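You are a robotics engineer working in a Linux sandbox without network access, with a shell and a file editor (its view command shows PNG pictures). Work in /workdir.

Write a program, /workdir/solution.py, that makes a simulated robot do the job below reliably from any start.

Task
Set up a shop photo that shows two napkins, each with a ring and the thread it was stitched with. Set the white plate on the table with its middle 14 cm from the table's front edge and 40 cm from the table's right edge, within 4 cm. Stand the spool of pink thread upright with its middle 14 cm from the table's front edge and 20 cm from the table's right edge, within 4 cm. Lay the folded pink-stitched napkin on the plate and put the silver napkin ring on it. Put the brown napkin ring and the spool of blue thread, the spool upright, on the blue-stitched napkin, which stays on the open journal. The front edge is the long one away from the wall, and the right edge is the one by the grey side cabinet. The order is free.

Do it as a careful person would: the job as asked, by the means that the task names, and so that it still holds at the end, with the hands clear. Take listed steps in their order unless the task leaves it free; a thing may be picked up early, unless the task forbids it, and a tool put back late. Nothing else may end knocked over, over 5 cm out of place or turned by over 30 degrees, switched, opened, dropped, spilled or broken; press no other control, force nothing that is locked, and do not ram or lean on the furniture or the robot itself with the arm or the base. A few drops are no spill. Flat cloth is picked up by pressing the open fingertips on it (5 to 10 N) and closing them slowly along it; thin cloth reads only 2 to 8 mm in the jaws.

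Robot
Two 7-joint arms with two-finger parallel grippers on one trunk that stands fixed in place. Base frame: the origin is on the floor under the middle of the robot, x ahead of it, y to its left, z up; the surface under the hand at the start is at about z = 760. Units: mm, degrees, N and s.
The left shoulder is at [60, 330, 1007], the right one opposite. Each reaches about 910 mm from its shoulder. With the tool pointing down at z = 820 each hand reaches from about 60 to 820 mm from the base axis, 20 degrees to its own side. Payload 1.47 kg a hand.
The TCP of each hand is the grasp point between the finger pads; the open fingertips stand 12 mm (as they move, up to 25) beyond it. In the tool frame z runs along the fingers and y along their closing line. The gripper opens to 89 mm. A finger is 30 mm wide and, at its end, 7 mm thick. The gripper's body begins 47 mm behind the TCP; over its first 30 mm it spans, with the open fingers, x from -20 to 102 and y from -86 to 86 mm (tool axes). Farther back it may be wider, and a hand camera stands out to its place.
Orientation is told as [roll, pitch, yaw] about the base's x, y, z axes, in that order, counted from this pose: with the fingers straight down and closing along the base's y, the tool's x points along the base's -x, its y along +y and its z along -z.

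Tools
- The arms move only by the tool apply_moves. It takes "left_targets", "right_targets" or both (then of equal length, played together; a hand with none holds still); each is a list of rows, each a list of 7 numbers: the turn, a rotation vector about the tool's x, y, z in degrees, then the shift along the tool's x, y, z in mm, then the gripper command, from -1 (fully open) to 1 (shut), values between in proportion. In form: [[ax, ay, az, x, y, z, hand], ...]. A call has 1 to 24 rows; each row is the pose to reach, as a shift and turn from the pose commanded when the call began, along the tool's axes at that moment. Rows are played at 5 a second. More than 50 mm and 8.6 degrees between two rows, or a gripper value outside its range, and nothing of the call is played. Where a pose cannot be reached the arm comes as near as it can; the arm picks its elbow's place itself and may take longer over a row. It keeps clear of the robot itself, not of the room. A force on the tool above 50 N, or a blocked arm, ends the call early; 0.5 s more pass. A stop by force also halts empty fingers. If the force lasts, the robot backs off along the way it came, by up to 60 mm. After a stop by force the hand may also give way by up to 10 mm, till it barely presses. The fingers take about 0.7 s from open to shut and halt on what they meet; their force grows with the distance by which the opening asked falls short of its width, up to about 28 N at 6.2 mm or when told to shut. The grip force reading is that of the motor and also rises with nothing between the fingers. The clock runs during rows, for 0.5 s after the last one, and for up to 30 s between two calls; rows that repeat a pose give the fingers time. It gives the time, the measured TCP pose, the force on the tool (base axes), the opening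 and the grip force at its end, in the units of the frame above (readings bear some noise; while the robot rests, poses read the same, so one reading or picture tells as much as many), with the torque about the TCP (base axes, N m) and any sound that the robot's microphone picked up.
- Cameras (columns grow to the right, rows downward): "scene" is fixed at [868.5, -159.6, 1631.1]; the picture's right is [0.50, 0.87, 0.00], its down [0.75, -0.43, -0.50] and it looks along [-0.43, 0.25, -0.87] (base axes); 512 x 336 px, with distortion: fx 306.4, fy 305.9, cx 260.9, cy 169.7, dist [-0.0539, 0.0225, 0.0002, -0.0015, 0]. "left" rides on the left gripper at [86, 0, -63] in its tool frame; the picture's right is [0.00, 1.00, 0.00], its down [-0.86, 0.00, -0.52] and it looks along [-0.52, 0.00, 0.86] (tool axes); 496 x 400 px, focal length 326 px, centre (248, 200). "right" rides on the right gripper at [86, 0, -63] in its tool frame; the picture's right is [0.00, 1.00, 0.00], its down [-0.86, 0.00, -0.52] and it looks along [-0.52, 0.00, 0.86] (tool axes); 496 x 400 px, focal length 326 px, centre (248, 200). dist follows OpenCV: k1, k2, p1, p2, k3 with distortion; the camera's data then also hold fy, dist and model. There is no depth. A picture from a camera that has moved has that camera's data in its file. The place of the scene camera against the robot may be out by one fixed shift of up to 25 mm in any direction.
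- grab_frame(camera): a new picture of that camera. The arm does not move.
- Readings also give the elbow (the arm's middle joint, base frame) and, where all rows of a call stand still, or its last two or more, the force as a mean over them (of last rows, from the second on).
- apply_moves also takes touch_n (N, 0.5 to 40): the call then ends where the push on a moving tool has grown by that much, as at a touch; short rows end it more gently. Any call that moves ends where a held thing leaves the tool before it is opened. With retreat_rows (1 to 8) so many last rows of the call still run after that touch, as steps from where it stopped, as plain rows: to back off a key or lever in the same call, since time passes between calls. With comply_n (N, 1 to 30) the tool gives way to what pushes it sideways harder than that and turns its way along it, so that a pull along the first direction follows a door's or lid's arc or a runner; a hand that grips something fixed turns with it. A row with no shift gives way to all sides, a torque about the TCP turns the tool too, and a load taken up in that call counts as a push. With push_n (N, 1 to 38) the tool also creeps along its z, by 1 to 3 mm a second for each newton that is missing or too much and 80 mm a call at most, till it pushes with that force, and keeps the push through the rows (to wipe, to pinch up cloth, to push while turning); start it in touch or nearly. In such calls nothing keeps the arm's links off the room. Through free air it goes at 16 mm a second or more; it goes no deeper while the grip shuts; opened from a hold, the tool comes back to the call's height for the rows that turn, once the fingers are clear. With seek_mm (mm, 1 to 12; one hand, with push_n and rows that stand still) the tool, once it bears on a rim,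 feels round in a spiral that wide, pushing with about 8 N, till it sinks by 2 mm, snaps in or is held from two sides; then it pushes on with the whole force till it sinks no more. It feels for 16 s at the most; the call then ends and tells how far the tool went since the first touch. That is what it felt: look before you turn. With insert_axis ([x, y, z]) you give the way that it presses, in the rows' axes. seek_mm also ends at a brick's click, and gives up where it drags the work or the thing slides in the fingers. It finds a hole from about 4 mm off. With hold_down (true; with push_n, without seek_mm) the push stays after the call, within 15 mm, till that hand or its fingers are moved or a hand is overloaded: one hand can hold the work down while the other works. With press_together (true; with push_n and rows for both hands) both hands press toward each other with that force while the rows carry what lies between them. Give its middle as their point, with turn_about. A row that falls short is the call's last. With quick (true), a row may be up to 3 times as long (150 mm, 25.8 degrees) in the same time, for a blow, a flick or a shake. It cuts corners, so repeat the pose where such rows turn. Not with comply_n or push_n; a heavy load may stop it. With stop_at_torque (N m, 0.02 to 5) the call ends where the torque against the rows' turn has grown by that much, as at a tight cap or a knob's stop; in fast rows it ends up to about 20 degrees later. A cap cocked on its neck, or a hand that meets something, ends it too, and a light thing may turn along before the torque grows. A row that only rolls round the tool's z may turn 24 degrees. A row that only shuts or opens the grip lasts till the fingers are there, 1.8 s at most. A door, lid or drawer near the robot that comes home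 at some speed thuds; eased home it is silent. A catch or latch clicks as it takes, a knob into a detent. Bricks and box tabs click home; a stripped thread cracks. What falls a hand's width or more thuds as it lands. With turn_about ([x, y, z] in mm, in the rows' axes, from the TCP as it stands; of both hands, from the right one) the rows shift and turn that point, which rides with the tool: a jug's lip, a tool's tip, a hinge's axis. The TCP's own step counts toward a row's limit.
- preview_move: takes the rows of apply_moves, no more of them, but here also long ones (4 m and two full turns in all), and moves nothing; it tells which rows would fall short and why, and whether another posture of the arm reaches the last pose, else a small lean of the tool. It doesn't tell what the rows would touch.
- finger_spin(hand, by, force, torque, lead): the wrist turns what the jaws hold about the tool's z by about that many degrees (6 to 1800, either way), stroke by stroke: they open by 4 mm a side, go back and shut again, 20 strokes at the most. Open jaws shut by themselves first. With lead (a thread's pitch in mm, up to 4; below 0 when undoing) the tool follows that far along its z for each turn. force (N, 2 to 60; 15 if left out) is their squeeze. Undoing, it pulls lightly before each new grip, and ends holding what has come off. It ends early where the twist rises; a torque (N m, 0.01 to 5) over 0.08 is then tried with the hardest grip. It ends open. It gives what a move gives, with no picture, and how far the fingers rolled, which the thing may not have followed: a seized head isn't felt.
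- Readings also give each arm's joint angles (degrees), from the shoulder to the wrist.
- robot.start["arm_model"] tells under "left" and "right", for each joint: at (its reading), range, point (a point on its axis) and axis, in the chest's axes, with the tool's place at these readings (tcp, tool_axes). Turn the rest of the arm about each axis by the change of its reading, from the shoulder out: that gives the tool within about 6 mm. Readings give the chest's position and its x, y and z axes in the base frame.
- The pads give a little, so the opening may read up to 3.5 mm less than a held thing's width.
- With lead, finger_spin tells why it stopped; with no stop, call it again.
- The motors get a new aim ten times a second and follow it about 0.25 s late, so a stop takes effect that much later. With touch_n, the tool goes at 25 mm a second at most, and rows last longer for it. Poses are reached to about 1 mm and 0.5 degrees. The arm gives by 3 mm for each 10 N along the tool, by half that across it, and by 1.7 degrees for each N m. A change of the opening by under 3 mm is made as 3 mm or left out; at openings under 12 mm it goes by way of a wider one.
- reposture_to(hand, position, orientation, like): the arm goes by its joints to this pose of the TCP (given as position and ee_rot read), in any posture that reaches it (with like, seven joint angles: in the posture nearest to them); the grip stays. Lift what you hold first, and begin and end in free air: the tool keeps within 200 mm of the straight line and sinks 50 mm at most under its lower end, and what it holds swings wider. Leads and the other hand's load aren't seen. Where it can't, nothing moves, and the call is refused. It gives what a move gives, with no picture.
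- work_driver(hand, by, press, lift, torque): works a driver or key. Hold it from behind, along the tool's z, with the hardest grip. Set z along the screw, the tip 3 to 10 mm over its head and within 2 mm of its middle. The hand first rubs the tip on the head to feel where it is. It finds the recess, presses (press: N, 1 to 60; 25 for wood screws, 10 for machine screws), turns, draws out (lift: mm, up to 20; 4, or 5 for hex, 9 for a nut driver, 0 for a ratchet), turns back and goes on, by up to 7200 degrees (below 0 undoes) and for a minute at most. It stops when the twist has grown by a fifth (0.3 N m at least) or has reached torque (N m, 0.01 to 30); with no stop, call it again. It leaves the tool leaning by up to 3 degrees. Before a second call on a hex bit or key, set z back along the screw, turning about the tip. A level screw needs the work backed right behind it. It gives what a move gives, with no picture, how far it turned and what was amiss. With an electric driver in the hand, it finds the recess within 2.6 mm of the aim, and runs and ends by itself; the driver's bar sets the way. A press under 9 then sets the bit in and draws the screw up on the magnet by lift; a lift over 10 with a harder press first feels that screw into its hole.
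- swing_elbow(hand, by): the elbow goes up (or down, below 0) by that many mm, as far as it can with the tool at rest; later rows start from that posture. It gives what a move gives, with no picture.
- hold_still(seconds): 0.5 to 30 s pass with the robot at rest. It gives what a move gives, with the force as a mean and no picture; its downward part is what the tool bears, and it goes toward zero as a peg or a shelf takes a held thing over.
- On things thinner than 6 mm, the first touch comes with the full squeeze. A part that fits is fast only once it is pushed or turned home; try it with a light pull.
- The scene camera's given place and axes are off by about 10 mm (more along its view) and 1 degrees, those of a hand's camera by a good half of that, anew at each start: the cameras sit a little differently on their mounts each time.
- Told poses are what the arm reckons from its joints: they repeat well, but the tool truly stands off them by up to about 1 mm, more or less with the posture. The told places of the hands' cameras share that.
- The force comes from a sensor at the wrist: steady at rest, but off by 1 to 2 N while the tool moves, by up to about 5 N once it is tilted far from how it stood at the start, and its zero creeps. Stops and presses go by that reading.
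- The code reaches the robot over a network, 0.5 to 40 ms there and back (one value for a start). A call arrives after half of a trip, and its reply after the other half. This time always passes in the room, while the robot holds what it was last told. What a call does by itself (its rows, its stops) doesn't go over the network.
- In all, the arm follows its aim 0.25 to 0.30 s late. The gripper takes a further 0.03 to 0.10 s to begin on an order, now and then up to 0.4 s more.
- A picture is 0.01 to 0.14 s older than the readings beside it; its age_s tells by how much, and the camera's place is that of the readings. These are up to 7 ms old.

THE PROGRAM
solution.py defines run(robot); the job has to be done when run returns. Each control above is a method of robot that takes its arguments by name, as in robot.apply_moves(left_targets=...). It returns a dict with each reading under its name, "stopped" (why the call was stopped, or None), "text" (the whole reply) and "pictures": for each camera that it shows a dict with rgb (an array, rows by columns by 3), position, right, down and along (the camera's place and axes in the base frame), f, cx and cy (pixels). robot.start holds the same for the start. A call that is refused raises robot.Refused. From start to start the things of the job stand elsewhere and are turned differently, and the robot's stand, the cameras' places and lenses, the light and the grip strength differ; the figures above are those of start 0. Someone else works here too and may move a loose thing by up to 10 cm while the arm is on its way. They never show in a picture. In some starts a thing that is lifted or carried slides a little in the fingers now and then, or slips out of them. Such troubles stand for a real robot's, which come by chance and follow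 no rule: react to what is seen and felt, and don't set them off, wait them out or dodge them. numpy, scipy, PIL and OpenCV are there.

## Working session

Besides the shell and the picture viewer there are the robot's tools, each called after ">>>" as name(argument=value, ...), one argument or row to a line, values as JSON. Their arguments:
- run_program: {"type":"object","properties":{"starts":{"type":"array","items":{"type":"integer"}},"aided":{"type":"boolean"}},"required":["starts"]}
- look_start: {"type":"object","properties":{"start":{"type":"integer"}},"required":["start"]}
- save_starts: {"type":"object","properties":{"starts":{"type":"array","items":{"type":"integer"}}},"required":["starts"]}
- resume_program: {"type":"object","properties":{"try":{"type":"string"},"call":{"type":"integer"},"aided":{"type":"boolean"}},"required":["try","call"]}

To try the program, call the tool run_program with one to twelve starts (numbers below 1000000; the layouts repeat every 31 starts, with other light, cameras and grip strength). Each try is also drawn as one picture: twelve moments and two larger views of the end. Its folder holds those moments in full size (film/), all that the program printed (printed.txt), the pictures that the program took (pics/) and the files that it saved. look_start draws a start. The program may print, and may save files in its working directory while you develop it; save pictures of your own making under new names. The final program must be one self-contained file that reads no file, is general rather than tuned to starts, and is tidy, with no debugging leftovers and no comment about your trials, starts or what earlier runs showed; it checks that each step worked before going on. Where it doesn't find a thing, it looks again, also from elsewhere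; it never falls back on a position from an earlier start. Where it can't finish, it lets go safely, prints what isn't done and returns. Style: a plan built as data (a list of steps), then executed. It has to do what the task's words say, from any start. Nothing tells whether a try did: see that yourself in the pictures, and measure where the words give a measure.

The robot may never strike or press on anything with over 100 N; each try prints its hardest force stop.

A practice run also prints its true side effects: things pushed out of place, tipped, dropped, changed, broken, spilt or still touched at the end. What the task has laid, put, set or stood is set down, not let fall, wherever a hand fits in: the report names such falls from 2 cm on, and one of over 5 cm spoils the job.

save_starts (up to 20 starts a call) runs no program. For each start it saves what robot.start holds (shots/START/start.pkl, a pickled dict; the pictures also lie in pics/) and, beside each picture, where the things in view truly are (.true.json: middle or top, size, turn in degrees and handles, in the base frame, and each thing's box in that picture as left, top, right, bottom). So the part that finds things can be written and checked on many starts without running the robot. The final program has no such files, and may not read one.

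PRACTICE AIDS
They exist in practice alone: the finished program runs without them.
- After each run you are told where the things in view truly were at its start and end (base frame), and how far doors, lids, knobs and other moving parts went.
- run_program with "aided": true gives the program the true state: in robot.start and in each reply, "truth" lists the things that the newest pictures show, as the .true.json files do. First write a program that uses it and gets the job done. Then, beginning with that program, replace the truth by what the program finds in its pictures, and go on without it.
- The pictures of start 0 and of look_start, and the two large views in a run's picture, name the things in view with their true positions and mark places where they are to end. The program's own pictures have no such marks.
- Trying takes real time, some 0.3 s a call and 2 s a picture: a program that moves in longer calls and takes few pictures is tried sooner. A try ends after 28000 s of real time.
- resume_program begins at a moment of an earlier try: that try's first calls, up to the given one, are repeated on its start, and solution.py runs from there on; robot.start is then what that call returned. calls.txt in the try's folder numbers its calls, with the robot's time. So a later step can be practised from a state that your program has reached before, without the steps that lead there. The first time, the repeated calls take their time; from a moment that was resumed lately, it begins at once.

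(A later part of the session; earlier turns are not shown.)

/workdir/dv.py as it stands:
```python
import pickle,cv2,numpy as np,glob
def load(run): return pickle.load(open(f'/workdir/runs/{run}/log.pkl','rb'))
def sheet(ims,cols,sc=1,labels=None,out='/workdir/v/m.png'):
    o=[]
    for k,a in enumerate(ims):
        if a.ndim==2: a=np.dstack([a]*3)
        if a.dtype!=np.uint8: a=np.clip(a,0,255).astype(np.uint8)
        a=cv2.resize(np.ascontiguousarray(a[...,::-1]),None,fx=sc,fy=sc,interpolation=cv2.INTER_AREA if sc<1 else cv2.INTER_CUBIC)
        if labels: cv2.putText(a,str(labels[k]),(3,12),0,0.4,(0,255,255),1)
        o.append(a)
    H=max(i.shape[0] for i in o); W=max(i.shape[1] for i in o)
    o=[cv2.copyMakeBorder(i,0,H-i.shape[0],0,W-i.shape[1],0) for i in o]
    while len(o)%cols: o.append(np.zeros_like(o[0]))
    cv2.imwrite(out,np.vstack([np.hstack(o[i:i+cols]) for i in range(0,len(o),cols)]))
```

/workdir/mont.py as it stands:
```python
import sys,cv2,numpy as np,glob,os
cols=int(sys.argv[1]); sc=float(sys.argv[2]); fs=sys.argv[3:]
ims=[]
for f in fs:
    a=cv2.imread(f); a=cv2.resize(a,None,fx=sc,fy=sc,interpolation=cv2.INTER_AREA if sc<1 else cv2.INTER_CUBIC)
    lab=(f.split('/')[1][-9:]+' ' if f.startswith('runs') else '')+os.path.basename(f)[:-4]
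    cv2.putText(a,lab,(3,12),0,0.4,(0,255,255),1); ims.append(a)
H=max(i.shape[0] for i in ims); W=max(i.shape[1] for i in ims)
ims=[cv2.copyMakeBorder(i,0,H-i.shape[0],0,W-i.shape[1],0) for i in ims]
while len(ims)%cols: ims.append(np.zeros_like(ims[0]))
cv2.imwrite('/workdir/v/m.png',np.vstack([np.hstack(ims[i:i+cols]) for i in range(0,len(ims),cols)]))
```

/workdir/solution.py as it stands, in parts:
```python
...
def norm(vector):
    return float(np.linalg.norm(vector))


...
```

>>> run_program(
  starts=[4,5,6,7,8,9,10,11,12,13],
  aided=true,
)

```text
start 4: the program ran to its end; ended at 210 s after 152 calls; force stops 0; side effects: wire basket was pushed out of place; picture: runs/008_start4/film.png
truly, at the start (base frame, mm): white plate middle [359.0, 136.0, 768.0], turned -96.0 degrees; table front strip top [345.0, 630.0, 760.0], turned -90.0 degrees; thread spool middle [575.0, -82.0, 783.0], turned -124.0 degrees; thread spool middle [764.0, -87.0, 783.0], turned 141.0 degrees; blue stitched napkin middle [766.0, 143.0, 785.0], its own corners [[850.0, 118.0, 783.0], [848.0, 124.0, 785.0], [844.0, 121.0, 786.0], [845.0, 119.0, 786.0]], 27% lying open; napkin ring middle [446.0, -32.0, 774.0], turned 15.0 degrees; pink stitched napkin middle [345.0, 510.0, 762.0], its own corners [[258.0, 510.0, 761.0], [261.0, 505.0, 762.0], [263.0, 508.0, 763.0], [262.0, 511.0, 763.0]], 27% lying open; napkin ring middle [297.0, -64.0, 774.0], turned -150.0 degrees; right clip lever middle [564.0, 70.0, 788.0], turned to -1.3 degrees (shut -29.0, open 20.0); binder clip middle [552.0, 61.0, 780.0], turned -52.0 degrees; left clip lever middle [562.0, 448.0, 788.0], turned to -1.4 degrees (shut -29.0, open 20.0); binder clip middle [549.0, 456.0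, 780.0], turned -123.0 degrees; art journal middle [719.0, 166.0, 775.0], turned -90.0 degrees; napkin box lid middle [700.0, 393.0, 808.0], turned to -0.0 degrees (shut 0.0, open 150.0); stained plastic board middle [727.0, 129.0, 767.0], turned -90.0 degrees
truly, at the end (base frame, mm): white plate middle [346.0, 250.0, 768.0], turned -97.0 degrees; table front strip top [345.0, 630.0, 760.0], turned -90.0 degrees; thread spool middle [347.0, 49.0, 781.0], turned -97.0 degrees; thread spool middle [751.0, 109.0, 807.0], turned 159.0 degrees; blue stitched napkin middle [766.0, 143.0, 785.0], its own corners [[850.0, 118.0, 783.0], [848.0, 124.0, 785.0], [844.0, 121.0, 786.0], [845.0, 119.0, 786.0]], 27% lying open; napkin ring middle [768.0, 173.0, 799.0], turned 46.0 degrees; pink stitched napkin middle [346.0, 248.0, 769.0], its own corners [[260.0, 244.0, 775.0], [263.0, 244.0, 775.0], [266.0, 248.0, 775.0], [265.0, 253.0, 775.0]], 26% lying open; napkin ring middle [346.0, 249.0, 782.0], turned -134.0 degrees; left clip lever middle [562.0, 448.0, 788.0], turned to -1.4 degrees (shut -29.0, open 20.0); binder clip middle [549.0, 456.0, 780.0], turned -123.0 degrees; napkin box lid middle [700.0, 393.0, 808.0], turned to -0.0 degrees (shut 0.0, open 150.0); red stitched napkin middle [704.0, 395.0, 786.0], its own corners [[630.0, 439.0, 786.0], [630.0, 436.0, 786.0], [634.0, 437.0, 788.0], [634.0, 440.0, 788.0]], 27% lying open; clear napkin box middle [704.0, 394.0, 795.0], turned -76.0 degrees; ink pencil middle [687.0, 566.0, 768.0], turned -90.0 degrees; ink pencil middle [689.0, 577.0, 768.0], turned -90.0 degrees; ink pencil middle [690.0, 588.0, 768.0], turned -90.0 degrees
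truly, parts that move: right clip lever turns from -29 (shut) to 20 (open) degrees: -1.3 at the start, -1.3 to -1.3 on the way, -1.3 at the end; left clip lever turns from -29 (shut) to 20 (open) degrees: -1.4 at the start, -1.4 to -1.4 on the way, -1.4 at the end; napkin box lid turns from 0 (shut) to 150 (open) degrees: -0 at the start, -0 to -0 on the way, -0 at the end; journal cover turns from 180 (shut) to 0 (open) degrees: -0 at the start, -0 to -0 on the way, -0 at the end; basket handle turns from 0 (shut) to 180 (open) degrees: -0 at the start, -0 to -0 on the way, -0 at the end

start 5: the program ran to its end; ended at 201 s after 147 calls; force stops 0; side effects: none; picture: runs/008_start5/film.png
truly, at the start (base frame, mm): white plate middle [445.0, 86.0, 768.0], turned -90.0 degrees; thread spool middle [626.0, -164.0, 783.0], turned -148.0 degrees; thread spool middle [734.0, -160.0, 783.0], turned -66.0 degrees; blue stitched napkin middle [866.0, 93.0, 785.0], its own corners [[950.0, 68.0, 783.0], [948.0, 74.0, 785.0], [944.0, 71.0, 786.0], [945.0, 69.0, 786.0]], 27% lying open; napkin ring middle [537.0, -148.0, 774.0], turned -128.0 degrees; pink stitched napkin middle [445.0, 460.0, 762.0], its own corners [[358.0, 460.0, 761.0], [361.0, 455.0, 762.0], [363.0, 458.0, 763.0], [362.0, 461.0, 763.0]], 27% lying open; napkin ring middle [438.0, -68.0, 774.0], turned -12.0 degrees; right clip lever middle [664.0, 20.0, 788.0], turned to -1.3 degrees (shut -29.0, open 20.0); binder clip middle [652.0, 11.0, 780.0], turned -52.0 degrees; left clip lever middle [662.0, 398.0, 788.0], turned to -1.4 degrees (shut -29.0, open 20.0); binder clip middle [649.0, 406.0, 780.0], turned -123.0 degrees
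truly, at the end (base frame, mm): white plate middle [445.0, 201.0, 768.0], turned -90.0 degrees; thread spool middle [445.0, -1.0, 781.0], turned -123.0 degrees; thread spool middle [851.0, 59.0, 807.0], turned -48.0 degrees; blue stitched napkin middle [865.0, 91.0, 785.0], its own corners [[949.0, 66.0, 783.0], [947.0, 72.0, 785.0], [943.0, 69.0, 786.0], [944.0, 67.0, 786.0]], 27% lying open; napkin ring middle [869.0, 124.0, 799.0], turned -97.0 degrees; pink stitched napkin middle [445.0, 199.0, 769.0], its own corners [[359.0, 197.0, 774.0], [362.0, 196.0, 775.0], [365.0, 196.0, 775.0], [364.0, 202.0, 775.0]], 26% lying open; napkin ring middle [446.0, 199.0, 782.0], turned 9.0 degrees; left clip lever middle [662.0, 398.0, 788.0], turned to -1.4 degrees (shut -29.0, open 20.0); binder clip middle [649.0, 406.0, 780.0], turned -123.0 degrees; napkin box lid middle [800.0, 343.0, 808.0], turned to -0.0 degrees (shut 0.0, open 150.0); red stitched napkin middle [804.0, 345.0, 786.0], its own corners [[730.0, 389.0, 786.0], [730.0, 386.0, 786.0], [734.0, 387.0, 788.0], [734.0, 390.0, 788.0]], 27% lying open; clear napkin box middle [804.0, 344.0, 795.0], turned -76.0 degrees
truly, parts that move: right clip lever turns from -29 (shut) to 20 (open) degrees: -1.3 at the start, -1.3 to -1.3 on the way, -1.3 at the end; left clip lever turns from -29 (shut) to 20 (open) degrees: -1.4 at the start, -1.4 to -1.4 on the way, -1.4 at the end; napkin box lid turns from 0 (shut) to 150 (open) degrees: -0 at the start, -0 to -0 on the way, -0 at the end; journal cover turns from 180 (shut) to 0 (open) degrees: -0 at the start, -0 to -0 on the way, -0 at the end; basket handle turns from 0 (shut) to 180 (open) degrees: -0 at the start, -0 to -0 on the way, -0 at the end

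start 6: the program ran to its end; ended at 200 s after 147 calls; force stops 0; side effects: none; picture: runs/008_start6/film.png
truly, at the start (base frame, mm): white plate middle [484.0, 52.0, 768.0], turned 176.0 degrees; table front strip top [445.0, 530.0, 760.0], turned -90.0 degrees; thread spool middle [605.0, -176.0, 783.0], turned -106.0 degrees; thread spool middle [666.0, -186.0, 783.0], turned -142.0 degrees; blue stitched napkin middle [866.0, 43.0, 785.0], its own corners [[950.0, 18.0, 783.0], [948.0, 24.0, 785.0], [944.0, 21.0, 786.0], [945.0, 19.0, 786.0]], 27% lying open; napkin ring middle [338.0, -110.0, 774.0], turned 95.0 degrees; pink stitched napkin middle [445.0, 410.0, 762.0], its own corners [[358.0, 410.0, 761.0], [361.0, 405.0, 762.0], [363.0, 408.0, 763.0], [362.0, 411.0, 763.0]], 27% lying open; napkin ring middle [338.0, -44.0, 774.0], turned 89.0 degrees; right clip lever middle [664.0, -30.0, 788.0], turned to -1.3 degrees (shut -29.0, open 20.0); binder clip middle [652.0, -39.0, 780.0], turned -52.0 degrees; left clip lever middle [662.0, 348.0, 788.0], turned to -1.4 degrees (shut -29.0, open 20.0); binder clip middle [649.0, 356.0, 780.0], turned -123.0 degrees; stained plastic board middle [827.0, 29.0, 767.0], turned -90.0 degrees; art journal middle [819.0, 66.0, 775.0], turned -90.0 degrees
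truly, at the end (base frame, mm): white plate middle [443.0, 150.0, 768.0], turned 177.0 degrees; table front strip top [445.0, 530.0, 760.0], turned -90.0 degrees; thread spool middle [446.0, -50.0, 781.0], turned -86.0 degrees; thread spool middle [851.0, 10.0, 807.0], turned -123.0 degrees; blue stitched napkin middle [865.0, 36.0, 785.0], its own corners [[948.0, 12.0, 783.0], [947.0, 18.0, 785.0], [943.0, 15.0, 786.0], [943.0, 12.0, 786.0]], 27% lying open; napkin ring middle [868.0, 74.0, 799.0], turned 135.0 degrees; pink stitched napkin middle [442.0, 146.0, 769.0], its own corners [[357.0, 135.0, 775.0], [360.0, 149.0, 774.0], [362.0, 150.0, 775.0], [362.0, 152.0, 775.0]], 25% lying open; napkin ring middle [442.0, 148.0, 782.0], turned 94.0 degrees; left clip lever middle [662.0, 348.0, 788.0], turned to -1.4 degrees (shut -29.0, open 20.0); binder clip middle [649.0, 356.0, 780.0], turned -123.0 degrees; ink pencil middle [787.0, 466.0, 768.0], turned -90.0 degrees; ink pencil middle [788.0, 477.0, 768.0], turned -90.0 degrees; ink pencil middle [787.0, 498.0, 768.0], turned -90.0 degrees; ink pencil middle [790.0, 488.0, 768.0], turned -90.0 degrees; ink pencil middle [788.0, 509.0, 768.0], turned -90.0 degrees; ink pencil middle [787.0, 530.0, 768.0], turned -90.0 degrees
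truly, parts that move: right clip lever turns from -29 (shut) to 20 (open) degrees: -1.3 at the start, -1.3 to -1.3 on the way, -1.3 at the end; left clip lever turns from -29 (shut) to 20 (open) degrees: -1.4 at the start, -1.4 to -1.4 on the way, -1.4 at the end; napkin box lid turns from 0 (shut) to 150 (open) degrees: -0 at the start, -0 to -0 on the way, -0 at the end; journal cover turns from 180 (shut) to 0 (open) degrees: -0 at the start, -0 to -0 on the way, -0 at the end

start 7: the program ran to its end; ended at 85 s after 72 calls; force stops 0; side effects: thread blue tipped; thread blue was dropped, not set down; thread spool was let fall 8 cm into its place; picture: runs/008_start7/film.png
truly, at the start (base frame, mm): white plate middle [325.0, 167.0, 768.0], turned 154.0 degrees; table front strip top [345.0, 630.0, 760.0], turned -90.0 degrees; thread spool middle [514.0, -94.0, 783.0], turned -61.0 degrees; thread spool middle [694.0, -107.0, 783.0], turned -95.0 degrees; blue stitched napkin middle [766.0, 143.0, 785.0], its own corners [[850.0, 118.0, 783.0], [848.0, 124.0, 785.0], [844.0, 121.0, 786.0], [845.0, 119.0, 786.0]], 27% lying open; napkin ring middle [447.0, -10.0, 774.0], turned -94.0 degrees; pink stitched napkin middle [345.0, 510.0, 762.0], its own corners [[258.0, 510.0, 761.0], [261.0, 505.0, 762.0], [263.0, 508.0, 763.0], [262.0, 511.0, 763.0]], 27% lying open; napkin ring middle [323.0, -33.0, 774.0], turned 76.0 degrees; right clip lever middle [564.0, 70.0, 788.0], turned to -1.3 degrees (shut -29.0, open 20.0); binder clip middle [552.0, 61.0, 780.0], turned -52.0 degrees; left clip lever middle [562.0, 448.0, 788.0], turned to -1.4 degrees (shut -29.0, open 20.0); binder clip middle [549.0, 456.0, 780.0], turned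 -123.0 degrees; art journal middle [719.0, 166.0, 775.0], turned -90.0 degrees; napkin box lid middle [700.0, 393.0, 808.0], turned to -0.0 degrees (shut 0.0, open 150.0); clear napkin box middle [704.0, 394.0, 795.0], turned -76.0 degrees; red stitched napkin middle [704.0, 395.0, 786.0], its own corners [[630.0, 439.0, 786.0], [630.0, 436.0, 786.0], [634.0, 437.0, 788.0], [634.0, 440.0, 788.0]], 27% lying open
truly, at the end (base frame, mm): white plate middle [325.0, 167.0, 768.0], turned 154.0 degrees; table front strip top [345.0, 630.0, 760.0], turned -90.0 degrees; thread spool middle [514.0, -94.0, 783.0], turned -61.0 degrees; thread spool middle [725.0, -63.0, 779.0], turned -44.0 degrees; blue stitched napkin middle [766.0, 143.0, 785.0], its own corners [[850.0, 118.0, 783.0], [848.0, 124.0, 785.0], [844.0, 121.0, 786.0], [845.0, 119.0, 786.0]], 27% lying open; napkin ring middle [768.0, 174.0, 799.0], turned -65.0 degrees; pink stitched napkin middle [345.0, 510.0, 762.0], its own corners [[258.0, 510.0, 761.0], [261.0, 505.0, 762.0], [263.0, 508.0, 763.0], [262.0, 511.0, 763.0]], 27% lying open; basket handle middle [887.0, -116.0, 835.0], turned to -0.0 degrees (shut 0.0, open 180.0); ink bottle middle [888.0, -73.0, 799.0], turned -90.0 degrees; ink bottle middle [931.0, 10.0, 799.0], turned -10.0 degrees; stained plastic board middle [727.0, 129.0, 767.0], turned -90.0 degrees; wire basket middle [940.0, -12.0, 802.0], turned -117.0 degrees; art journal middle [719.0, 166.0, 775.0], turned -90.0 degrees; right clip lever middle [564.0, 70.0, 788.0], turned to -1.3 degrees (shut -29.0, open 20.0); binder clip middle [552.0, 61.0, 780.0], turned -52.0 degrees; glass work board middle [766.0, 251.0, 764.0], turned -90.0 degrees
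truly, parts that move: right clip lever turns from -29 (shut) to 20 (open) degrees: -1.3 at the start, -1.3 to -1.3 on the way, -1.3 at the end; left clip lever turns from -29 (shut) to 20 (open) degrees: -1.4 at the start, -1.4 to -1.4 on the way, -1.4 at the end; napkin box lid turns from 0 (shut) to 150 (open) degrees: -0 at the start, -0 to -0 on the way, -0 at the end; journal cover turns from 180 (shut) to 0 (open) degrees: -0 at the start, -0 to -0 on the way, -0 at the end; basket handle turns from 0 (shut) to 180 (open) degrees: -0 at the start, -0 to -0 on the way, -0 at the end
EXC Setback('the left hand fell short of its aim')

start 8: the program ran to its end; ended at 212 s after 150 calls; force stops 0; side effects: none; picture: runs/008_start8/film.png
truly, at the start (base frame, mm): white plate middle [380.0, 103.0, 768.0], turned 76.0 degrees; table front strip top [395.0, 580.0, 760.0], turned -90.0 degrees; thread spool middle [659.0, -139.0, 783.0], turned 21.0 degrees; thread spool middle [806.0, -124.0, 783.0], turned -25.0 degrees; blue stitched napkin middle [816.0, 93.0, 785.0], its own corners [[900.0, 68.0, 783.0], [898.0, 74.0, 785.0], [894.0, 71.0, 786.0], [895.0, 69.0, 786.0]], 27% lying open; napkin ring middle [483.0, -70.0, 774.0], turned -46.0 degrees; pink stitched napkin middle [395.0, 460.0, 762.0], its own corners [[308.0, 460.0, 761.0], [311.0, 455.0, 762.0], [313.0, 458.0, 763.0], [312.0, 461.0, 763.0]], 27% lying open; napkin ring middle [299.0, -144.0, 774.0], turned -97.0 degrees; right clip lever middle [614.0, 20.0, 788.0], turned to -1.3 degrees (shut -29.0, open 20.0); binder clip middle [602.0, 11.0, 780.0], turned -52.0 degrees; left clip lever middle [612.0, 398.0, 788.0], turned to -1.4 degrees (shut -29.0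, open 20.0); binder clip middle [599.0, 406.0, 780.0], turned -123.0 degrees; art journal middle [769.0, 116.0, 775.0], turned -90.0 degrees; napkin box lid middle [750.0, 343.0, 808.0], turned to -0.0 degrees (shut 0.0, open 150.0)
truly, at the end (base frame, mm): white plate middle [394.0, 201.0, 768.0], turned 77.0 degrees; table front strip top [395.0, 580.0, 760.0], turned -90.0 degrees; thread spool middle [395.0, 0.0, 781.0], turned 48.0 degrees; thread spool middle [801.0, 61.0, 807.0], turned -11.0 degrees; blue stitched napkin middle [820.0, 106.0, 785.0], its own corners [[903.0, 80.0, 783.0], [901.0, 85.0, 785.0], [898.0, 83.0, 786.0], [898.0, 81.0, 786.0]], 27% lying open; napkin ring middle [817.0, 122.0, 799.0], turned -18.0 degrees; pink stitched napkin middle [395.0, 200.0, 769.0], its own corners [[308.0, 197.0, 774.0], [312.0, 199.0, 774.0], [315.0, 200.0, 775.0], [315.0, 204.0, 775.0]], 25% lying open; napkin ring middle [394.0, 201.0, 782.0], turned -77.0 degrees; left clip lever middle [612.0, 398.0, 788.0], turned to -1.4 degrees (shut -29.0, open 20.0); binder clip middle [599.0, 406.0, 780.0], turned -123.0 degrees; ink pencil middle [737.0, 516.0, 768.0], turned -90.0 degrees; ink pencil middle [739.0, 527.0, 768.0], turned -90.0 degrees; ink pencil middle [740.0, 538.0, 768.0], turned -90.0 degrees; napkin box lid middle [750.0, 343.0, 808.0], turned to -0.0 degrees (shut 0.0, open 150.0); ink pencil middle [737.0, 548.0, 768.0], turned -90.0 degrees; ink pencil middle [739.0, 559.0, 768.0], turned -90.0 degrees
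truly, parts that move: right clip lever turns from -29 (shut) to 20 (open) degrees: -1.3 at the start, -1.3 to -1.3 on the way, -1.3 at the end; left clip lever turns from -29 (shut) to 20 (open) degrees: -1.4 at the start, -1.4 to -1.4 on the way, -1.4 at the end; napkin box lid turns from 0 (shut) to 150 (open) degrees: -0 at the start, -0 to -0 on the way, -0 at the end; journal cover turns from 180 (shut) to 0 (open) degrees: -0 at the start, -0 to -0 on the way, -0 at the end; basket handle turns from 0 (shut) to 180 (open) degrees: -0 at the start, -0 to -0 on the way, -0 at the end

start 9: the program ran to its end; ended at 230 s after 162 calls; force stops 0; side effects: none; picture: runs/008_start9/film.png
truly, at the start (base frame, mm): white plate middle [316.0, 251.0, 768.0], turned 153.0 degrees; table front strip top [345.0, 530.0, 760.0], turned -90.0 degrees; thread spool middle [540.0, -190.0, 783.0], turned -90.0 degrees; thread spool middle [593.0, -182.0, 783.0], turned 119.0 degrees; blue stitched napkin middle [766.0, 43.0, 785.0], its own corners [[850.0, 18.0, 783.0], [848.0, 24.0, 785.0], [844.0, 21.0, 786.0], [845.0, 19.0, 786.0]], 27% lying open; napkin ring middle [464.0, -142.0, 774.0], turned 34.0 degrees; pink stitched napkin middle [345.0, 410.0, 762.0], its own corners [[258.0, 408.0, 761.0], [261.0, 404.0, 762.0], [263.0, 408.0, 763.0], [262.0, 411.0, 763.0]], 27% lying open; napkin ring middle [291.0, -153.0, 774.0], turned -117.0 degrees; right clip lever middle [564.0, -30.0, 788.0], turned to -1.3 degrees (shut -29.0, open 20.0); binder clip middle [552.0, -39.0, 780.0], turned -52.0 degrees; left clip lever middle [562.0, 348.0, 788.0], turned to -1.4 degrees (shut -29.0, open 20.0); binder clip middle [549.0, 356.0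, 780.0], turned -123.0 degrees; napkin box lid middle [700.0, 293.0, 808.0], turned to -0.0 degrees (shut 0.0, open 150.0); art journal middle [719.0, 66.0, 775.0], turned -90.0 degrees; clear napkin box middle [704.0, 294.0, 795.0], turned -76.0 degrees; red stitched napkin middle [704.0, 295.0, 786.0], its own corners [[630.0, 339.0, 786.0], [630.0, 336.0, 786.0], [634.0, 337.0, 788.0], [634.0, 340.0, 788.0]], 27% lying open
truly, at the end (base frame, mm): white plate middle [316.0, 251.0, 768.0], turned 153.0 degrees; table front strip top [345.0, 530.0, 760.0], turned -90.0 degrees; thread spool middle [345.0, -50.0, 781.0], turned -62.0 degrees; thread spool middle [751.0, 9.0, 807.0], turned 129.0 degrees; blue stitched napkin middle [765.0, 40.0, 785.0], its own corners [[848.0, 15.0, 783.0], [847.0, 21.0, 785.0], [843.0, 18.0, 786.0], [843.0, 15.0, 786.0]], 27% lying open; napkin ring middle [768.0, 73.0, 799.0], turned 63.0 degrees; pink stitched napkin middle [327.0, 238.0, 770.0], its own corners [[243.0, 227.0, 771.0], [245.0, 228.0, 772.0], [247.0, 231.0, 772.0], [246.0, 241.0, 771.0]], 25% lying open; napkin ring middle [316.0, 246.0, 782.0], turned -73.0 degrees; left clip lever middle [562.0, 348.0, 788.0], turned to -1.4 degrees (shut -29.0, open 20.0); binder clip middle [549.0, 356.0, 780.0], turned -123.0 degrees; ink pencil middle [687.0, 466.0, 768.0], turned -90.0 degrees; ink pencil middle [688.0, 477.0, 768.0], turned -90.0 degrees; ink pencil middle [687.0, 498.0, 768.0], turned -90.0 degrees; ink pencil middle [690.0, 488.0, 768.0], turned -90.0 degrees; ink pencil middle [688.0, 509.0, 768.0], turned -90.0 degrees; ink pencil middle [690.0, 519.0, 768.0], turned -90.0 degrees
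truly, parts that move: right clip lever turns from -29 (shut) to 20 (open) degrees: -1.3 at the start, -1.3 to -1.3 on the way, -1.3 at the end; left clip lever turns from -29 (shut) to 20 (open) degrees: -1.4 at the start, -1.4 to -1.4 on the way, -1.4 at the end; napkin box lid turns from 0 (shut) to 150 (open) degrees: -0 at the start, -0 to -0 on the way, -0 at the end; journal cover turns from 180 (shut) to 0 (open) degrees: -0 at the start, -0 to -0 on the way, -0 at the end; basket handle turns from 0 (shut) to 180 (open) degrees: -0 at the start, -0 to -0 on the way, -0 at the end

start 10: the program ran to its end; ended at 212 s after 147 calls; force stops 0; side effects: none; picture: runs/008_start10/film.png
truly, at the start (base frame, mm): white plate middle [371.0, 105.0, 768.0], turned -83.0 degrees; table front strip top [395.0, 580.0, 760.0], turned -90.0 degrees; thread spool middle [639.0, -134.0, 783.0], turned 59.0 degrees; thread spool middle [772.0, -153.0, 783.0], turned 48.0 degrees; blue stitched napkin middle [816.0, 93.0, 785.0], its own corners [[900.0, 68.0, 783.0], [898.0, 74.0, 785.0], [894.0, 71.0, 786.0], [895.0, 69.0, 786.0]], 27% lying open; napkin ring middle [510.0, -51.0, 774.0], turned -121.0 degrees; pink stitched napkin middle [395.0, 460.0, 762.0], its own corners [[308.0, 460.0, 761.0], [311.0, 455.0, 762.0], [313.0, 458.0, 763.0], [312.0, 461.0, 763.0]], 27% lying open; napkin ring middle [419.0, -71.0, 774.0], turned -63.0 degrees; left clip lever middle [612.0, 398.0, 788.0], turned to -1.4 degrees (shut -29.0, open 20.0); binder clip middle [599.0, 406.0, 780.0], turned -123.0 degrees; right clip lever middle [614.0, 20.0, 788.0], turned to -1.3 degrees (shut -29.0, open 20.0); binder clip middle [602.0, 11.0,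 780.0], turned -52.0 degrees; napkin box lid middle [750.0, 343.0, 808.0], turned to -0.0 degrees (shut 0.0, open 150.0); red stitched napkin middle [754.0, 345.0, 786.0], its own corners [[680.0, 389.0, 786.0], [680.0, 386.0, 786.0], [684.0, 387.0, 788.0], [684.0, 390.0, 788.0]], 27% lying open; clear napkin box middle [754.0, 344.0, 795.0], turned -76.0 degrees; journal cover middle [770.0, 325.0, 776.0], turned to -0.0 degrees (shut 180.0, open 0.0)
truly, at the end (base frame, mm): white plate middle [396.0, 200.0, 768.0], turned -83.0 degrees; table front strip top [395.0, 580.0, 760.0], turned -90.0 degrees; thread spool middle [394.0, 1.0, 781.0], turned 90.0 degrees; thread spool middle [800.0, 59.0, 807.0], turned 62.0 degrees; blue stitched napkin middle [816.0, 93.0, 785.0], its own corners [[900.0, 68.0, 783.0], [898.0, 74.0, 785.0], [894.0, 71.0, 786.0], [895.0, 69.0, 786.0]], 27% lying open; napkin ring middle [817.0, 124.0, 799.0], turned -96.0 degrees; pink stitched napkin middle [390.0, 204.0, 769.0], its own corners [[305.0, 202.0, 776.0], [307.0, 201.0, 776.0], [310.0, 201.0, 777.0], [309.0, 204.0, 778.0]], 25% lying open; napkin ring middle [395.0, 201.0, 782.0], turned -42.0 degrees; left clip lever middle [612.0, 398.0, 788.0], turned to -1.4 degrees (shut -29.0, open 20.0); binder clip middle [599.0, 406.0, 780.0], turned -123.0 degrees; ink pencil middle [737.0, 516.0, 768.0], turned -90.0 degrees; ink pencil middle [739.0, 527.0, 768.0], turned -90.0 degrees; ink pencil middle [740.0, 538.0, 768.0], turned -90.0 degrees; ink pencil middle [737.0, 548.0, 768.0], turned -90.0 degrees; napkin box lid middle [750.0, 343.0, 808.0], turned to -0.0 degrees (shut 0.0, open 150.0); ink pencil middle [739.0, 559.0, 768.0], turned -90.0 degrees
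truly, parts that move: left clip lever turns from -29 (shut) to 20 (open) degrees: -1.4 at the start, -1.4 to -1.4 on the way, -1.4 at the end; right clip lever turns from -29 (shut) to 20 (open) degrees: -1.3 at the start, -1.3 to -1.3 on the way, -1.3 at the end; napkin box lid turns from 0 (shut) to 150 (open) degrees: -0 at the start, -0 to -0 on the way, -0 at the end; journal cover turns from 180 (shut) to 0 (open) degrees: -0 at the start, -0 to -0 on the way, -0 at the end; basket handle turns from 0 (shut) to 180 (open) degrees: -0 at the start, -0 to -0 on the way, -0 at the end

start 11: the program ran to its end; ended at 212 s after 149 calls; force stops 0; side effects: none; picture: runs/008_start11/film.png
truly, at the start (base frame, mm): white plate middle [385.0, -22.0, 768.0], turned -171.0 degrees; table front strip top [395.0, 530.0, 760.0], turned -90.0 degrees; thread spool middle [583.0, -210.0, 783.0], turned 73.0 degrees; thread spool middle [684.0, -194.0, 783.0], turned -117.0 degrees; blue stitched napkin middle [816.0, 43.0, 785.0], its own corners [[900.0, 18.0, 783.0], [898.0, 24.0, 785.0], [894.0, 21.0, 786.0], [895.0, 19.0, 786.0]], 27% lying open; napkin ring middle [466.0, -181.0, 774.0], turned 132.0 degrees; pink stitched napkin middle [395.0, 410.0, 762.0], its own corners [[308.0, 410.0, 761.0], [311.0, 405.0, 762.0], [313.0, 408.0, 763.0], [312.0, 411.0, 763.0]], 27% lying open; napkin ring middle [330.0, -176.0, 774.0], turned 15.0 degrees; right clip lever middle [614.0, -30.0, 788.0], turned to -1.3 degrees (shut -29.0, open 20.0); binder clip middle [602.0, -39.0, 780.0], turned -52.0 degrees; left clip lever middle [612.0, 348.0, 788.0], turned to -1.4 degrees (shut -29.0, open 20.0); binder clip middle [599.0, 356.0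, 780.0], turned -123.0 degrees; art journal middle [769.0, 66.0, 775.0], turned -90.0 degrees; napkin box lid middle [750.0, 293.0, 808.0], turned to -0.0 degrees (shut 0.0, open 150.0); red stitched napkin middle [754.0, 295.0, 786.0], its own corners [[680.0, 339.0, 786.0], [680.0, 336.0, 786.0], [684.0, 337.0, 788.0], [684.0, 340.0, 788.0]], 27% lying open; clear napkin box middle [754.0, 294.0, 795.0], turned -76.0 degrees
truly, at the end (base frame, mm): white plate middle [395.0, 150.0, 768.0], turned -171.0 degrees; table front strip top [395.0, 530.0, 760.0], turned -90.0 degrees; thread spool middle [395.0, -50.0, 781.0], turned 100.0 degrees; thread spool middle [801.0, 8.0, 807.0], turned -107.0 degrees; blue stitched napkin middle [816.0, 43.0, 785.0], its own corners [[900.0, 18.0, 783.0], [898.0, 24.0, 785.0], [894.0, 21.0, 786.0], [895.0, 19.0, 786.0]], 27% lying open; napkin ring middle [818.0, 73.0, 799.0], turned 165.0 degrees; pink stitched napkin middle [394.0, 147.0, 769.0], its own corners [[309.0, 144.0, 775.0], [311.0, 142.0, 775.0], [314.0, 144.0, 775.0], [314.0, 152.0, 775.0]], 26% lying open; napkin ring middle [393.0, 147.0, 782.0], turned 40.0 degrees; left clip lever middle [612.0, 348.0, 788.0], turned to -1.4 degrees (shut -29.0, open 20.0); binder clip middle [599.0, 356.0, 780.0], turned -123.0 degrees; ink pencil middle [737.0, 466.0, 768.0], turned -90.0 degrees; ink pencil middle [738.0, 477.0, 768.0], turned -90.0 degrees; ink pencil middle [737.0, 498.0, 768.0], turned -90.0 degrees; ink pencil middle [740.0, 488.0, 768.0], turned -90.0 degrees; ink pencil middle [738.0, 509.0, 768.0], turned -90.0 degrees; ink pencil middle [737.0, 530.0, 768.0], turned -90.0 degrees
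truly, parts that move: right clip lever turns from -29 (shut) to 20 (open) degrees: -1.3 at the start, -1.3 to -1.3 on the way, -1.3 at the end; left clip lever turns from -29 (shut) to 20 (open) degrees: -1.4 at the start, -1.4 to -1.4 on the way, -1.4 at the end; napkin box lid turns from 0 (shut) to 150 (open) degrees: -0 at the start, -0 to -0 on the way, -0 at the end; journal cover turns from 180 (shut) to 0 (open) degrees: -0 at the start, -0 to -0 on the way, -0 at the end; basket handle turns from 0 (shut) to 180 (open) degrees: -0 at the start, -0 to -0 on the way, -0 at the end

start 12: the program ran to its end; ended at 203 s after 149 calls; force stops 0; side effects: none; picture: runs/008_start12/film.png
truly, at the start (base frame, mm): white plate middle [319.0, 107.0, 768.0], turned 32.0 degrees; thread spool middle [548.0, -116.0, 783.0], turned -132.0 degrees; thread spool middle [673.0, -116.0, 783.0], turned -178.0 degrees; blue stitched napkin middle [766.0, 143.0, 785.0], its own corners [[850.0, 118.0, 783.0], [848.0, 124.0, 785.0], [844.0, 121.0, 786.0], [845.0, 119.0, 786.0]], 27% lying open; napkin ring middle [452.0, -91.0, 774.0], turned 127.0 degrees; pink stitched napkin middle [345.0, 510.0, 762.0], its own corners [[258.0, 510.0, 761.0], [261.0, 505.0, 762.0], [263.0, 508.0, 763.0], [262.0, 511.0, 763.0]], 27% lying open; napkin ring middle [287.0, -89.0, 774.0], turned 152.0 degrees; right clip lever middle [564.0, 70.0, 788.0], turned to -1.3 degrees (shut -29.0, open 20.0); binder clip middle [552.0, 61.0, 780.0], turned -52.0 degrees; left clip lever middle [562.0, 448.0, 788.0], turned to -1.4 degrees (shut -29.0, open 20.0); binder clip middle [549.0, 456.0, 780.0], turned -123.0 degrees; napkin box lid middle [700.0,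 393.0, 808.0], turned to -0.0 degrees (shut 0.0, open 150.0)
truly, at the end (base frame, mm): white plate middle [345.0, 251.0, 768.0], turned 33.0 degrees; thread spool middle [751.0, 112.0, 807.0], turned -160.0 degrees; blue stitched napkin middle [766.0, 143.0, 785.0], its own corners [[850.0, 118.0, 783.0], [848.0, 124.0, 785.0], [844.0, 121.0, 786.0], [845.0, 119.0, 786.0]], 27% lying open; napkin ring middle [768.0, 174.0, 799.0], turned 162.0 degrees; pink stitched napkin middle [339.0, 256.0, 769.0], its own corners [[252.0, 253.0, 777.0], [257.0, 257.0, 777.0], [261.0, 263.0, 776.0], [262.0, 264.0, 777.0]], 25% lying open; napkin ring middle [345.0, 253.0, 782.0], turned 170.0 degrees; left clip lever middle [562.0, 448.0, 788.0], turned to -1.4 degrees (shut -29.0, open 20.0); binder clip middle [549.0, 456.0, 780.0], turned -123.0 degrees; napkin box lid middle [700.0, 393.0, 808.0], turned to -0.0 degrees (shut 0.0, open 150.0); red stitched napkin middle [704.0, 395.0, 786.0], its own corners [[630.0, 439.0, 786.0], [630.0, 436.0, 786.0], [634.0, 437.0, 788.0], [634.0, 440.0, 788.0]], 27% lying open; clear napkin box middle [704.0, 394.0, 795.0], turned -76.0 degrees; ink pencil middle [687.0, 566.0, 768.0], turned -90.0 degrees; ink pencil middle [689.0, 577.0, 768.0], turned -90.0 degrees; ink pencil middle [690.0, 588.0, 768.0], turned -90.0 degrees; frosted plastic board middle [719.0, 409.0, 767.0], turned -90.0 degrees; journal cover middle [720.0, 375.0, 776.0], turned to -0.0 degrees (shut 180.0, open 0.0)
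truly, parts that move: right clip lever turns from -29 (shut) to 20 (open) degrees: -1.3 at the start, -1.3 to -1.3 on the way, -1.3 at the end; left clip lever turns from -29 (shut) to 20 (open) degrees: -1.4 at the start, -1.4 to -1.4 on the way, -1.4 at the end; napkin box lid turns from 0 (shut) to 150 (open) degrees: -0 at the start, -0 to -0 on the way, -0 at the end; journal cover turns from 180 (shut) to 0 (open) degrees: -0 at the start, -0 to -0 on the way, -0 at the end; basket handle turns from 0 (shut) to 180 (open) degrees: -0 at the start, -0 to -0 on the way, -0 at the end

start 13: the program ran to its end; ended at 213 s after 149 calls; force stops 0; side effects: none; picture: runs/008_start13/film.png
truly, at the start (base frame, mm): white plate middle [349.0, 85.0, 768.0], turned 85.0 degrees; table front strip top [345.0, 580.0, 760.0], turned -90.0 degrees; thread spool middle [601.0, -155.0, 783.0], turned 127.0 degrees; thread spool middle [731.0, -144.0, 783.0], turned -106.0 degrees; blue stitched napkin middle [766.0, 93.0, 785.0], its own corners [[850.0, 68.0, 783.0], [848.0, 74.0, 785.0], [844.0, 71.0, 786.0], [845.0, 69.0, 786.0]], 27% lying open; napkin ring middle [443.0, -100.0, 774.0], turned -73.0 degrees; pink stitched napkin middle [345.0, 460.0, 762.0], its own corners [[258.0, 460.0, 761.0], [261.0, 455.0, 762.0], [263.0, 458.0, 763.0], [262.0, 461.0, 763.0]], 27% lying open; napkin ring middle [231.0, -140.0, 774.0], turned -90.0 degrees; right clip lever middle [564.0, 20.0, 788.0], turned to -1.3 degrees (shut -29.0, open 20.0); binder clip middle [552.0, 11.0, 780.0], turned -52.0 degrees; left clip lever middle [562.0, 398.0, 788.0], turned to -1.4 degrees (shut -29.0, open 20.0); binder clip middle [549.0, 406.0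, 780.0], turned -123.0 degrees; art journal middle [719.0, 116.0, 775.0], turned -90.0 degrees; napkin box lid middle [700.0, 343.0, 808.0], turned to -0.0 degrees (shut 0.0, open 150.0); stained plastic board middle [727.0, 79.0, 767.0], turned -90.0 degrees; clear napkin box middle [704.0, 344.0, 795.0], turned -76.0 degrees
truly, at the end (base frame, mm): white plate middle [344.0, 200.0, 768.0], turned 85.0 degrees; table front strip top [345.0, 580.0, 760.0], turned -90.0 degrees; thread spool middle [346.0, 0.0, 781.0], turned 158.0 degrees; thread spool middle [751.0, 61.0, 807.0], turned -92.0 degrees; blue stitched napkin middle [768.0, 100.0, 785.0], its own corners [[852.0, 77.0, 783.0], [850.0, 82.0, 785.0], [846.0, 79.0, 786.0], [847.0, 77.0, 786.0]], 27% lying open; napkin ring middle [768.0, 123.0, 799.0], turned -41.0 degrees; pink stitched napkin middle [342.0, 197.0, 769.0], its own corners [[257.0, 195.0, 775.0], [260.0, 190.0, 775.0], [262.0, 190.0, 776.0], [262.0, 199.0, 776.0]], 26% lying open; napkin ring middle [342.0, 198.0, 782.0], turned -76.0 degrees; left clip lever middle [562.0, 398.0, 788.0], turned to -1.4 degrees (shut -29.0, open 20.0); binder clip middle [549.0, 406.0, 780.0], turned -123.0 degrees; napkin box lid middle [700.0, 343.0, 808.0], turned to -0.0 degrees (shut 0.0, open 150.0); red stitched napkin middle [704.0, 345.0, 786.0], its own corners [[630.0, 389.0, 786.0], [630.0, 386.0, 786.0], [634.0, 387.0, 788.0], [634.0, 390.0, 788.0]], 27% lying open; clear napkin box middle [704.0, 344.0, 795.0], turned -76.0 degrees; pencil tin middle [690.0, 565.0, 769.0], turned -90.0 degrees; frosted plastic board middle [719.0, 359.0, 767.0], turned -90.0 degrees; journal cover middle [720.0, 325.0, 776.0], turned to -0.0 degrees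 (shut 180.0, open 0.0)
truly, parts that move: right clip lever turns from -29 (shut) to 20 (open) degrees: -1.3 at the start, -1.3 to -1.3 on the way, -1.3 at the end; left clip lever turns from -29 (shut) to 20 (open) degrees: -1.4 at the start, -1.4 to -1.4 on the way, -1.4 at the end; napkin box lid turns from 0 (shut) to 150 (open) degrees: -0 at the start, -0 to -0 on the way, -0 at the end; journal cover turns from 180 (shut) to 0 (open) degrees: -0 at the start, -0 to -0 on the way, -0 at the end; basket handle turns from 0 (shut) to 180 (open) degrees: -0 at the start, -0 to -0 on the way, -0 at the end
```

```bash
cd /workdir
python3 -c "
from dv import *
for r in sorted(glob.glob('runs/00[78]_*')):
    L=load(r[5:]); prev={}
    for i,e in enumerate(L):
        for t in e['truth']:
            if t['name'] in ('wire basket','blue stitched napkin'):
                n=t['name']
                if n in prev and np.linalg.norm(np.subtract(prev[n][1],t['centre']))>2.5: print(r,n,prev[n],'->',i,e['tag'],e['cam'],t['centre'])
                prev[n]=(i,t['centre'],e['tag'])
"; grep -A14 "CARRY blue" runs/008_start4/log.txt | cut -c1-130; echo; grep -B1 -A12 -m1 "lift blue" runs/008_start7/log.txt | cut -c1-150; echo;  grep -A7 -m1 "hover plate" runs/008_start9/log.txt | cut -c1-150; grep -l "left the tool" runs/00[78]*/log.txt
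```

```text
runs/007_start3 blue stitched napkin (26, [816.0, 43.0, 785.0], 'over brown') -> 27 set brown left [817.0, 48.0, 785.0]
runs/008_start13 blue stitched napkin (18, [766.0, 93.0, 785.0], 'over brown') -> 19 set brown left [768.0, 100.0, 785.0]
runs/008_start6 blue stitched napkin (18, [866.0, 43.0, 785.0], 'over brown') -> 19 set brown left [865.0, 36.0, 785.0]
runs/008_start8 blue stitched napkin (18, [816.0, 93.0, 785.0], 'over brown') -> 19 set brown left [820.0, 106.0, 785.0]
runs/008_start9 blue stitched napkin (18, [766.0, 43.0, 785.0], 'over brown') -> 19 set brown left [765.0, 40.0, 785.0]
CARRY blue right 28
72.0 near blue right [763.8, -87.3, 929.9] F [0.1, -0.6, 0.2] w 88.7 0.1  
pic 21 right near blue
73.2 hover blue right [756.8, -90.0, 848.5] F [0.0, -0.7, 0.4] w 54.1 0.0  
pic 22 right hover blue
   TRUE blue [764.0, -87.0, 783.0] -> [826.0, -90.0, 783.0] 0 None None
74.3 hover blue right [819.1, -92.4, 849.8] F [0.4, -0.3, 0.8] w 54.1 0.1  
pic 23 right hover blue
77.3 down blue right [819.4, -91.6, 798.6] F [0.2, -0.5, 0.7] w 54.1 0.1  
pic 24 right down blue
79.3 shut blue right [819.5, -91.6, 798.7] F [0.2, -0.6, 0.7] w 27.5 8.3  
80.5 shut blue right [819.5, -91.6, 798.7] F [0.0, -0.6, 0.7] w 27.5 26.9  
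pic 25 right shut blue
81.9 lift blue right [818.5, -92.3, 852.3] F [0.2, -0.4, 0.5] w 27.5 26.0  
pic 26 right lift blue

pic 25 left shut blue
79.9 lift blue left [750.9, -77.3, 852.7] F [-0.2, -0.1, -0.5] w 27.7 21.4  
pic 26 left lift blue
   TRUE blue [758.0, -82.0, 784.0] -> [756.0, -80.0, 826.0] 1 None None
80.8 over blue left [753.0, -37.0, 853.4] F [0.1, -0.5, -0.9] w 27.7 21.6  
81.6 over blue left [754.4, -33.3, 853.5] F [-0.1, -0.1, -0.3] w 27.7 20.6  
SETBACK the left hand fell short of its aim
pic 27 left slipped blue
   TRUE blue [756.0, -80.0, 826.0] -> [759.0, -36.0, 827.0] 0 None None
pic 28 scene slipped blue
82.7 slipped blue left [754.5, -33.6, 895.0] F [0.0, 0.1, -0.3] w 27.7 20.7  
84.0 slipped blue left [751.9, -32.5, 902.0] F [0.2, -0.1, -0.5] w 88.8 0.0  
84.8 slipped blue left [751.9, -33.4, 905.0] F [0.0, -0.1, -0.4] w 88.8 0.0  
EXC Setback('the left hand fell short of its aim')

101.0 hover plate left [285.1, 359.1, 895.3] F [0.2, 0.0, -0.1] w 59.7 0.1  
102.2 hover plate left [285.2, 357.7, 830.1] F [0.2, 0.0, 0.0] w 59.7 0.1  
pic 29 left hover plate
104.3 push left [285.1, 358.1, 811.7] F [0.1, 0.1, -0.2] w 59.7 0.0  
pic 30 left push
107.7 push left [316.7, 251.5, 787.2] F [0.3, 0.0, 0.0] w 59.7 0.1  
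108.7 push left [314.4, 257.1, 787.2] F [0.1, -0.2, -0.1] w 59.7 0.1  
110.3 push left [314.2, 257.8, 895.6] F [0.0, 0.0, -0.2] w 59.7 0.1  
runs/007_start3/log.txt
```

```bash
cd /workdir; python3 -c "
from dv import *
L=load('008_start7')
for i in range(21,28): print(i,L[i]['tag'],L[i]['read']['left_position'],L[i]['read']['left_ee_rot'],L[i]['read']['left_joint angles'])
L=load('008_start9')
for i in range(28,31): print(i,L[i]['tag'],L[i]['read']['left_position'],L[i]['read']['left_ee_rot'],L[i]['read']['left_joint angles'])
L=load('008_start4')
for i,e in enumerate(L):
    for t in e['truth']:
        if t['name']=='wire basket': print(i,e['tag'],t['centre'],t['yaw'])
"; grep -A12 -m1 "lift blue" runs/008_start4/log.txt | cut -c1-120; grep -A7 -m1 "over brown" runs/008_start8/log.txt | cut -c1-120; ls runs/008_start4/film; grep -n "" runs/008_start8/calls.txt | sed -n 46,54p; python3 mont.py 3 1 $(ls runs/008_start4/film/*.png | sed -n '1p;6p;12p')
```

```text
21 near blue [624.0, -59.6, 903.4] [0.5, 50.1, 145.8] [-30.4, 75.8, 84.6, 108.2, -121.2, 47.8, 62.1]
22 hover blue [690.3, -103.0, 849.9] [-0.3, 20.0, 145.3] [2.7, 80.3, 82.3, 57.5, -86.7, 70.9, 26.4]
23 hover blue [750.8, -77.6, 849.5] [0.2, 20.0, 149.8] [25.2, 77.4, 29.3, 21.7, -30.5, 63.7, 6.0]
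24 down blue [753.0, -78.4, 810.3] [0.2, 20.0, 149.8] [28.1, 80.0, 12.7, 21.5, -13.6, 59.0, 2.9]
25 shut blue [753.0, -78.3, 810.0] [0.2, 20.0, 149.6] [28.1, 80.0, 12.8, 21.6, -13.6, 59.0, 2.7]
26 lift blue [750.9, -77.3, 852.7] [-0.2, 19.9, 149.5] [28.9, 75.8, 8.6, 22.1, -9.2, 62.5, 1.9]
27 slipped blue [754.4, -33.3, 853.5] [0.1, 19.7, 152.8] [28.5, 89.5, 12.0, -3.9, -12.0, 74.6, 0.4]
81.9 lift blue right [818.5, -92.3, 852.3] F [0.2, -0.4, 0.5] w 27.5 26.0  
pic 26 right lift blue
   TRUE blue [826.0, -90.0, 783.0] -> [825.0, -91.0, 837.0] 0 None None
84.1 over blue right [745.5, 106.9, 851.3] F [0.3, -0.4, 0.4] w 27.5 26.2  
pic 27 right over blue
   TRUE blue [825.0, -91.0, 837.0] -> [751.0, 110.0, 836.0] 1 None None
85.7 set blue right [745.1, 104.7, 833.1] F [0.5, -0.5, 0.6] w 27.5 26.4  
88.5 set blue right [745.5, 105.6, 821.4] F [0.4, -0.4, 1.8] w 27.5 27.0 stopped in row 11 (right hand): the force on th
pic 28 right set blue
   TRUE blue [751.0, 110.0, 836.0] -> [751.0, 109.0, 806.0] 0 None None
89.8 open blue right [745.0, 106.1, 821.3] F [0.4, -0.6, 0.9] w 44.5 0.1  
91.2 open blue right [744.6, 105.8, 895.1] F [0.3, -0.4, 0.8] w 44.5 0.0  
NOREACH [750.88695942 109.77958452 787.        ] 240 15 0
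50.3 hover brown left [479.0, -67.6, 838.0] F [0.0, 0.6, 0.2] w 72.0 0.0  
pic 14 left hover brown
53.1 down brown left [480.1, -66.4, 788.5] F [0.0, 0.7, 0.5] w 72.0 0.1  
pic 15 left down brown
55.1 shut brown left [479.9, -66.4, 788.6] F [0.1, 0.9, 0.2] w 46.1 13.1  
56.6 shut brown left [480.0, -66.3, 788.6] F [0.5, 1.2, 0.4] w 46.1 27.2  
pic 16 left shut brown
58.0 lift brown left [480.1, -67.2, 837.4] F [0.2, 1.0, -0.3] w 46.1 27.0  
00_0s.png
01_23s.png
02_34s.png
03_53s.png
04_64s.png
05_80s.png
06_91s.png
07_111s.png
08_135s.png
09_161s.png
10_180s.png
11_210s.png
46:46 62.7 s apply_moves
47:47 65.2 s apply_moves
48:48 65.2 s grab_frame
49:49 66.8 s apply_moves
50:50 68.1 s apply_moves
51:51 69.9 s apply_moves
52:52 69.9 s grab_frame
53:53 72.7 s apply_moves
54:54 76.2 s apply_movesTraceback (most recent call last):
  File "<string>", line 6, in <module>
    for i in range(28,31): print(i,L[i]['tag'],L[i]['read']['left_position'],L[i]['read']['left_ee_rot'],L[i]['read']['left_joint angles'])
                                               ~~~~~~~~~~~~^^^^^^^^^^^^^^^^^
KeyError: 'left_position'
```

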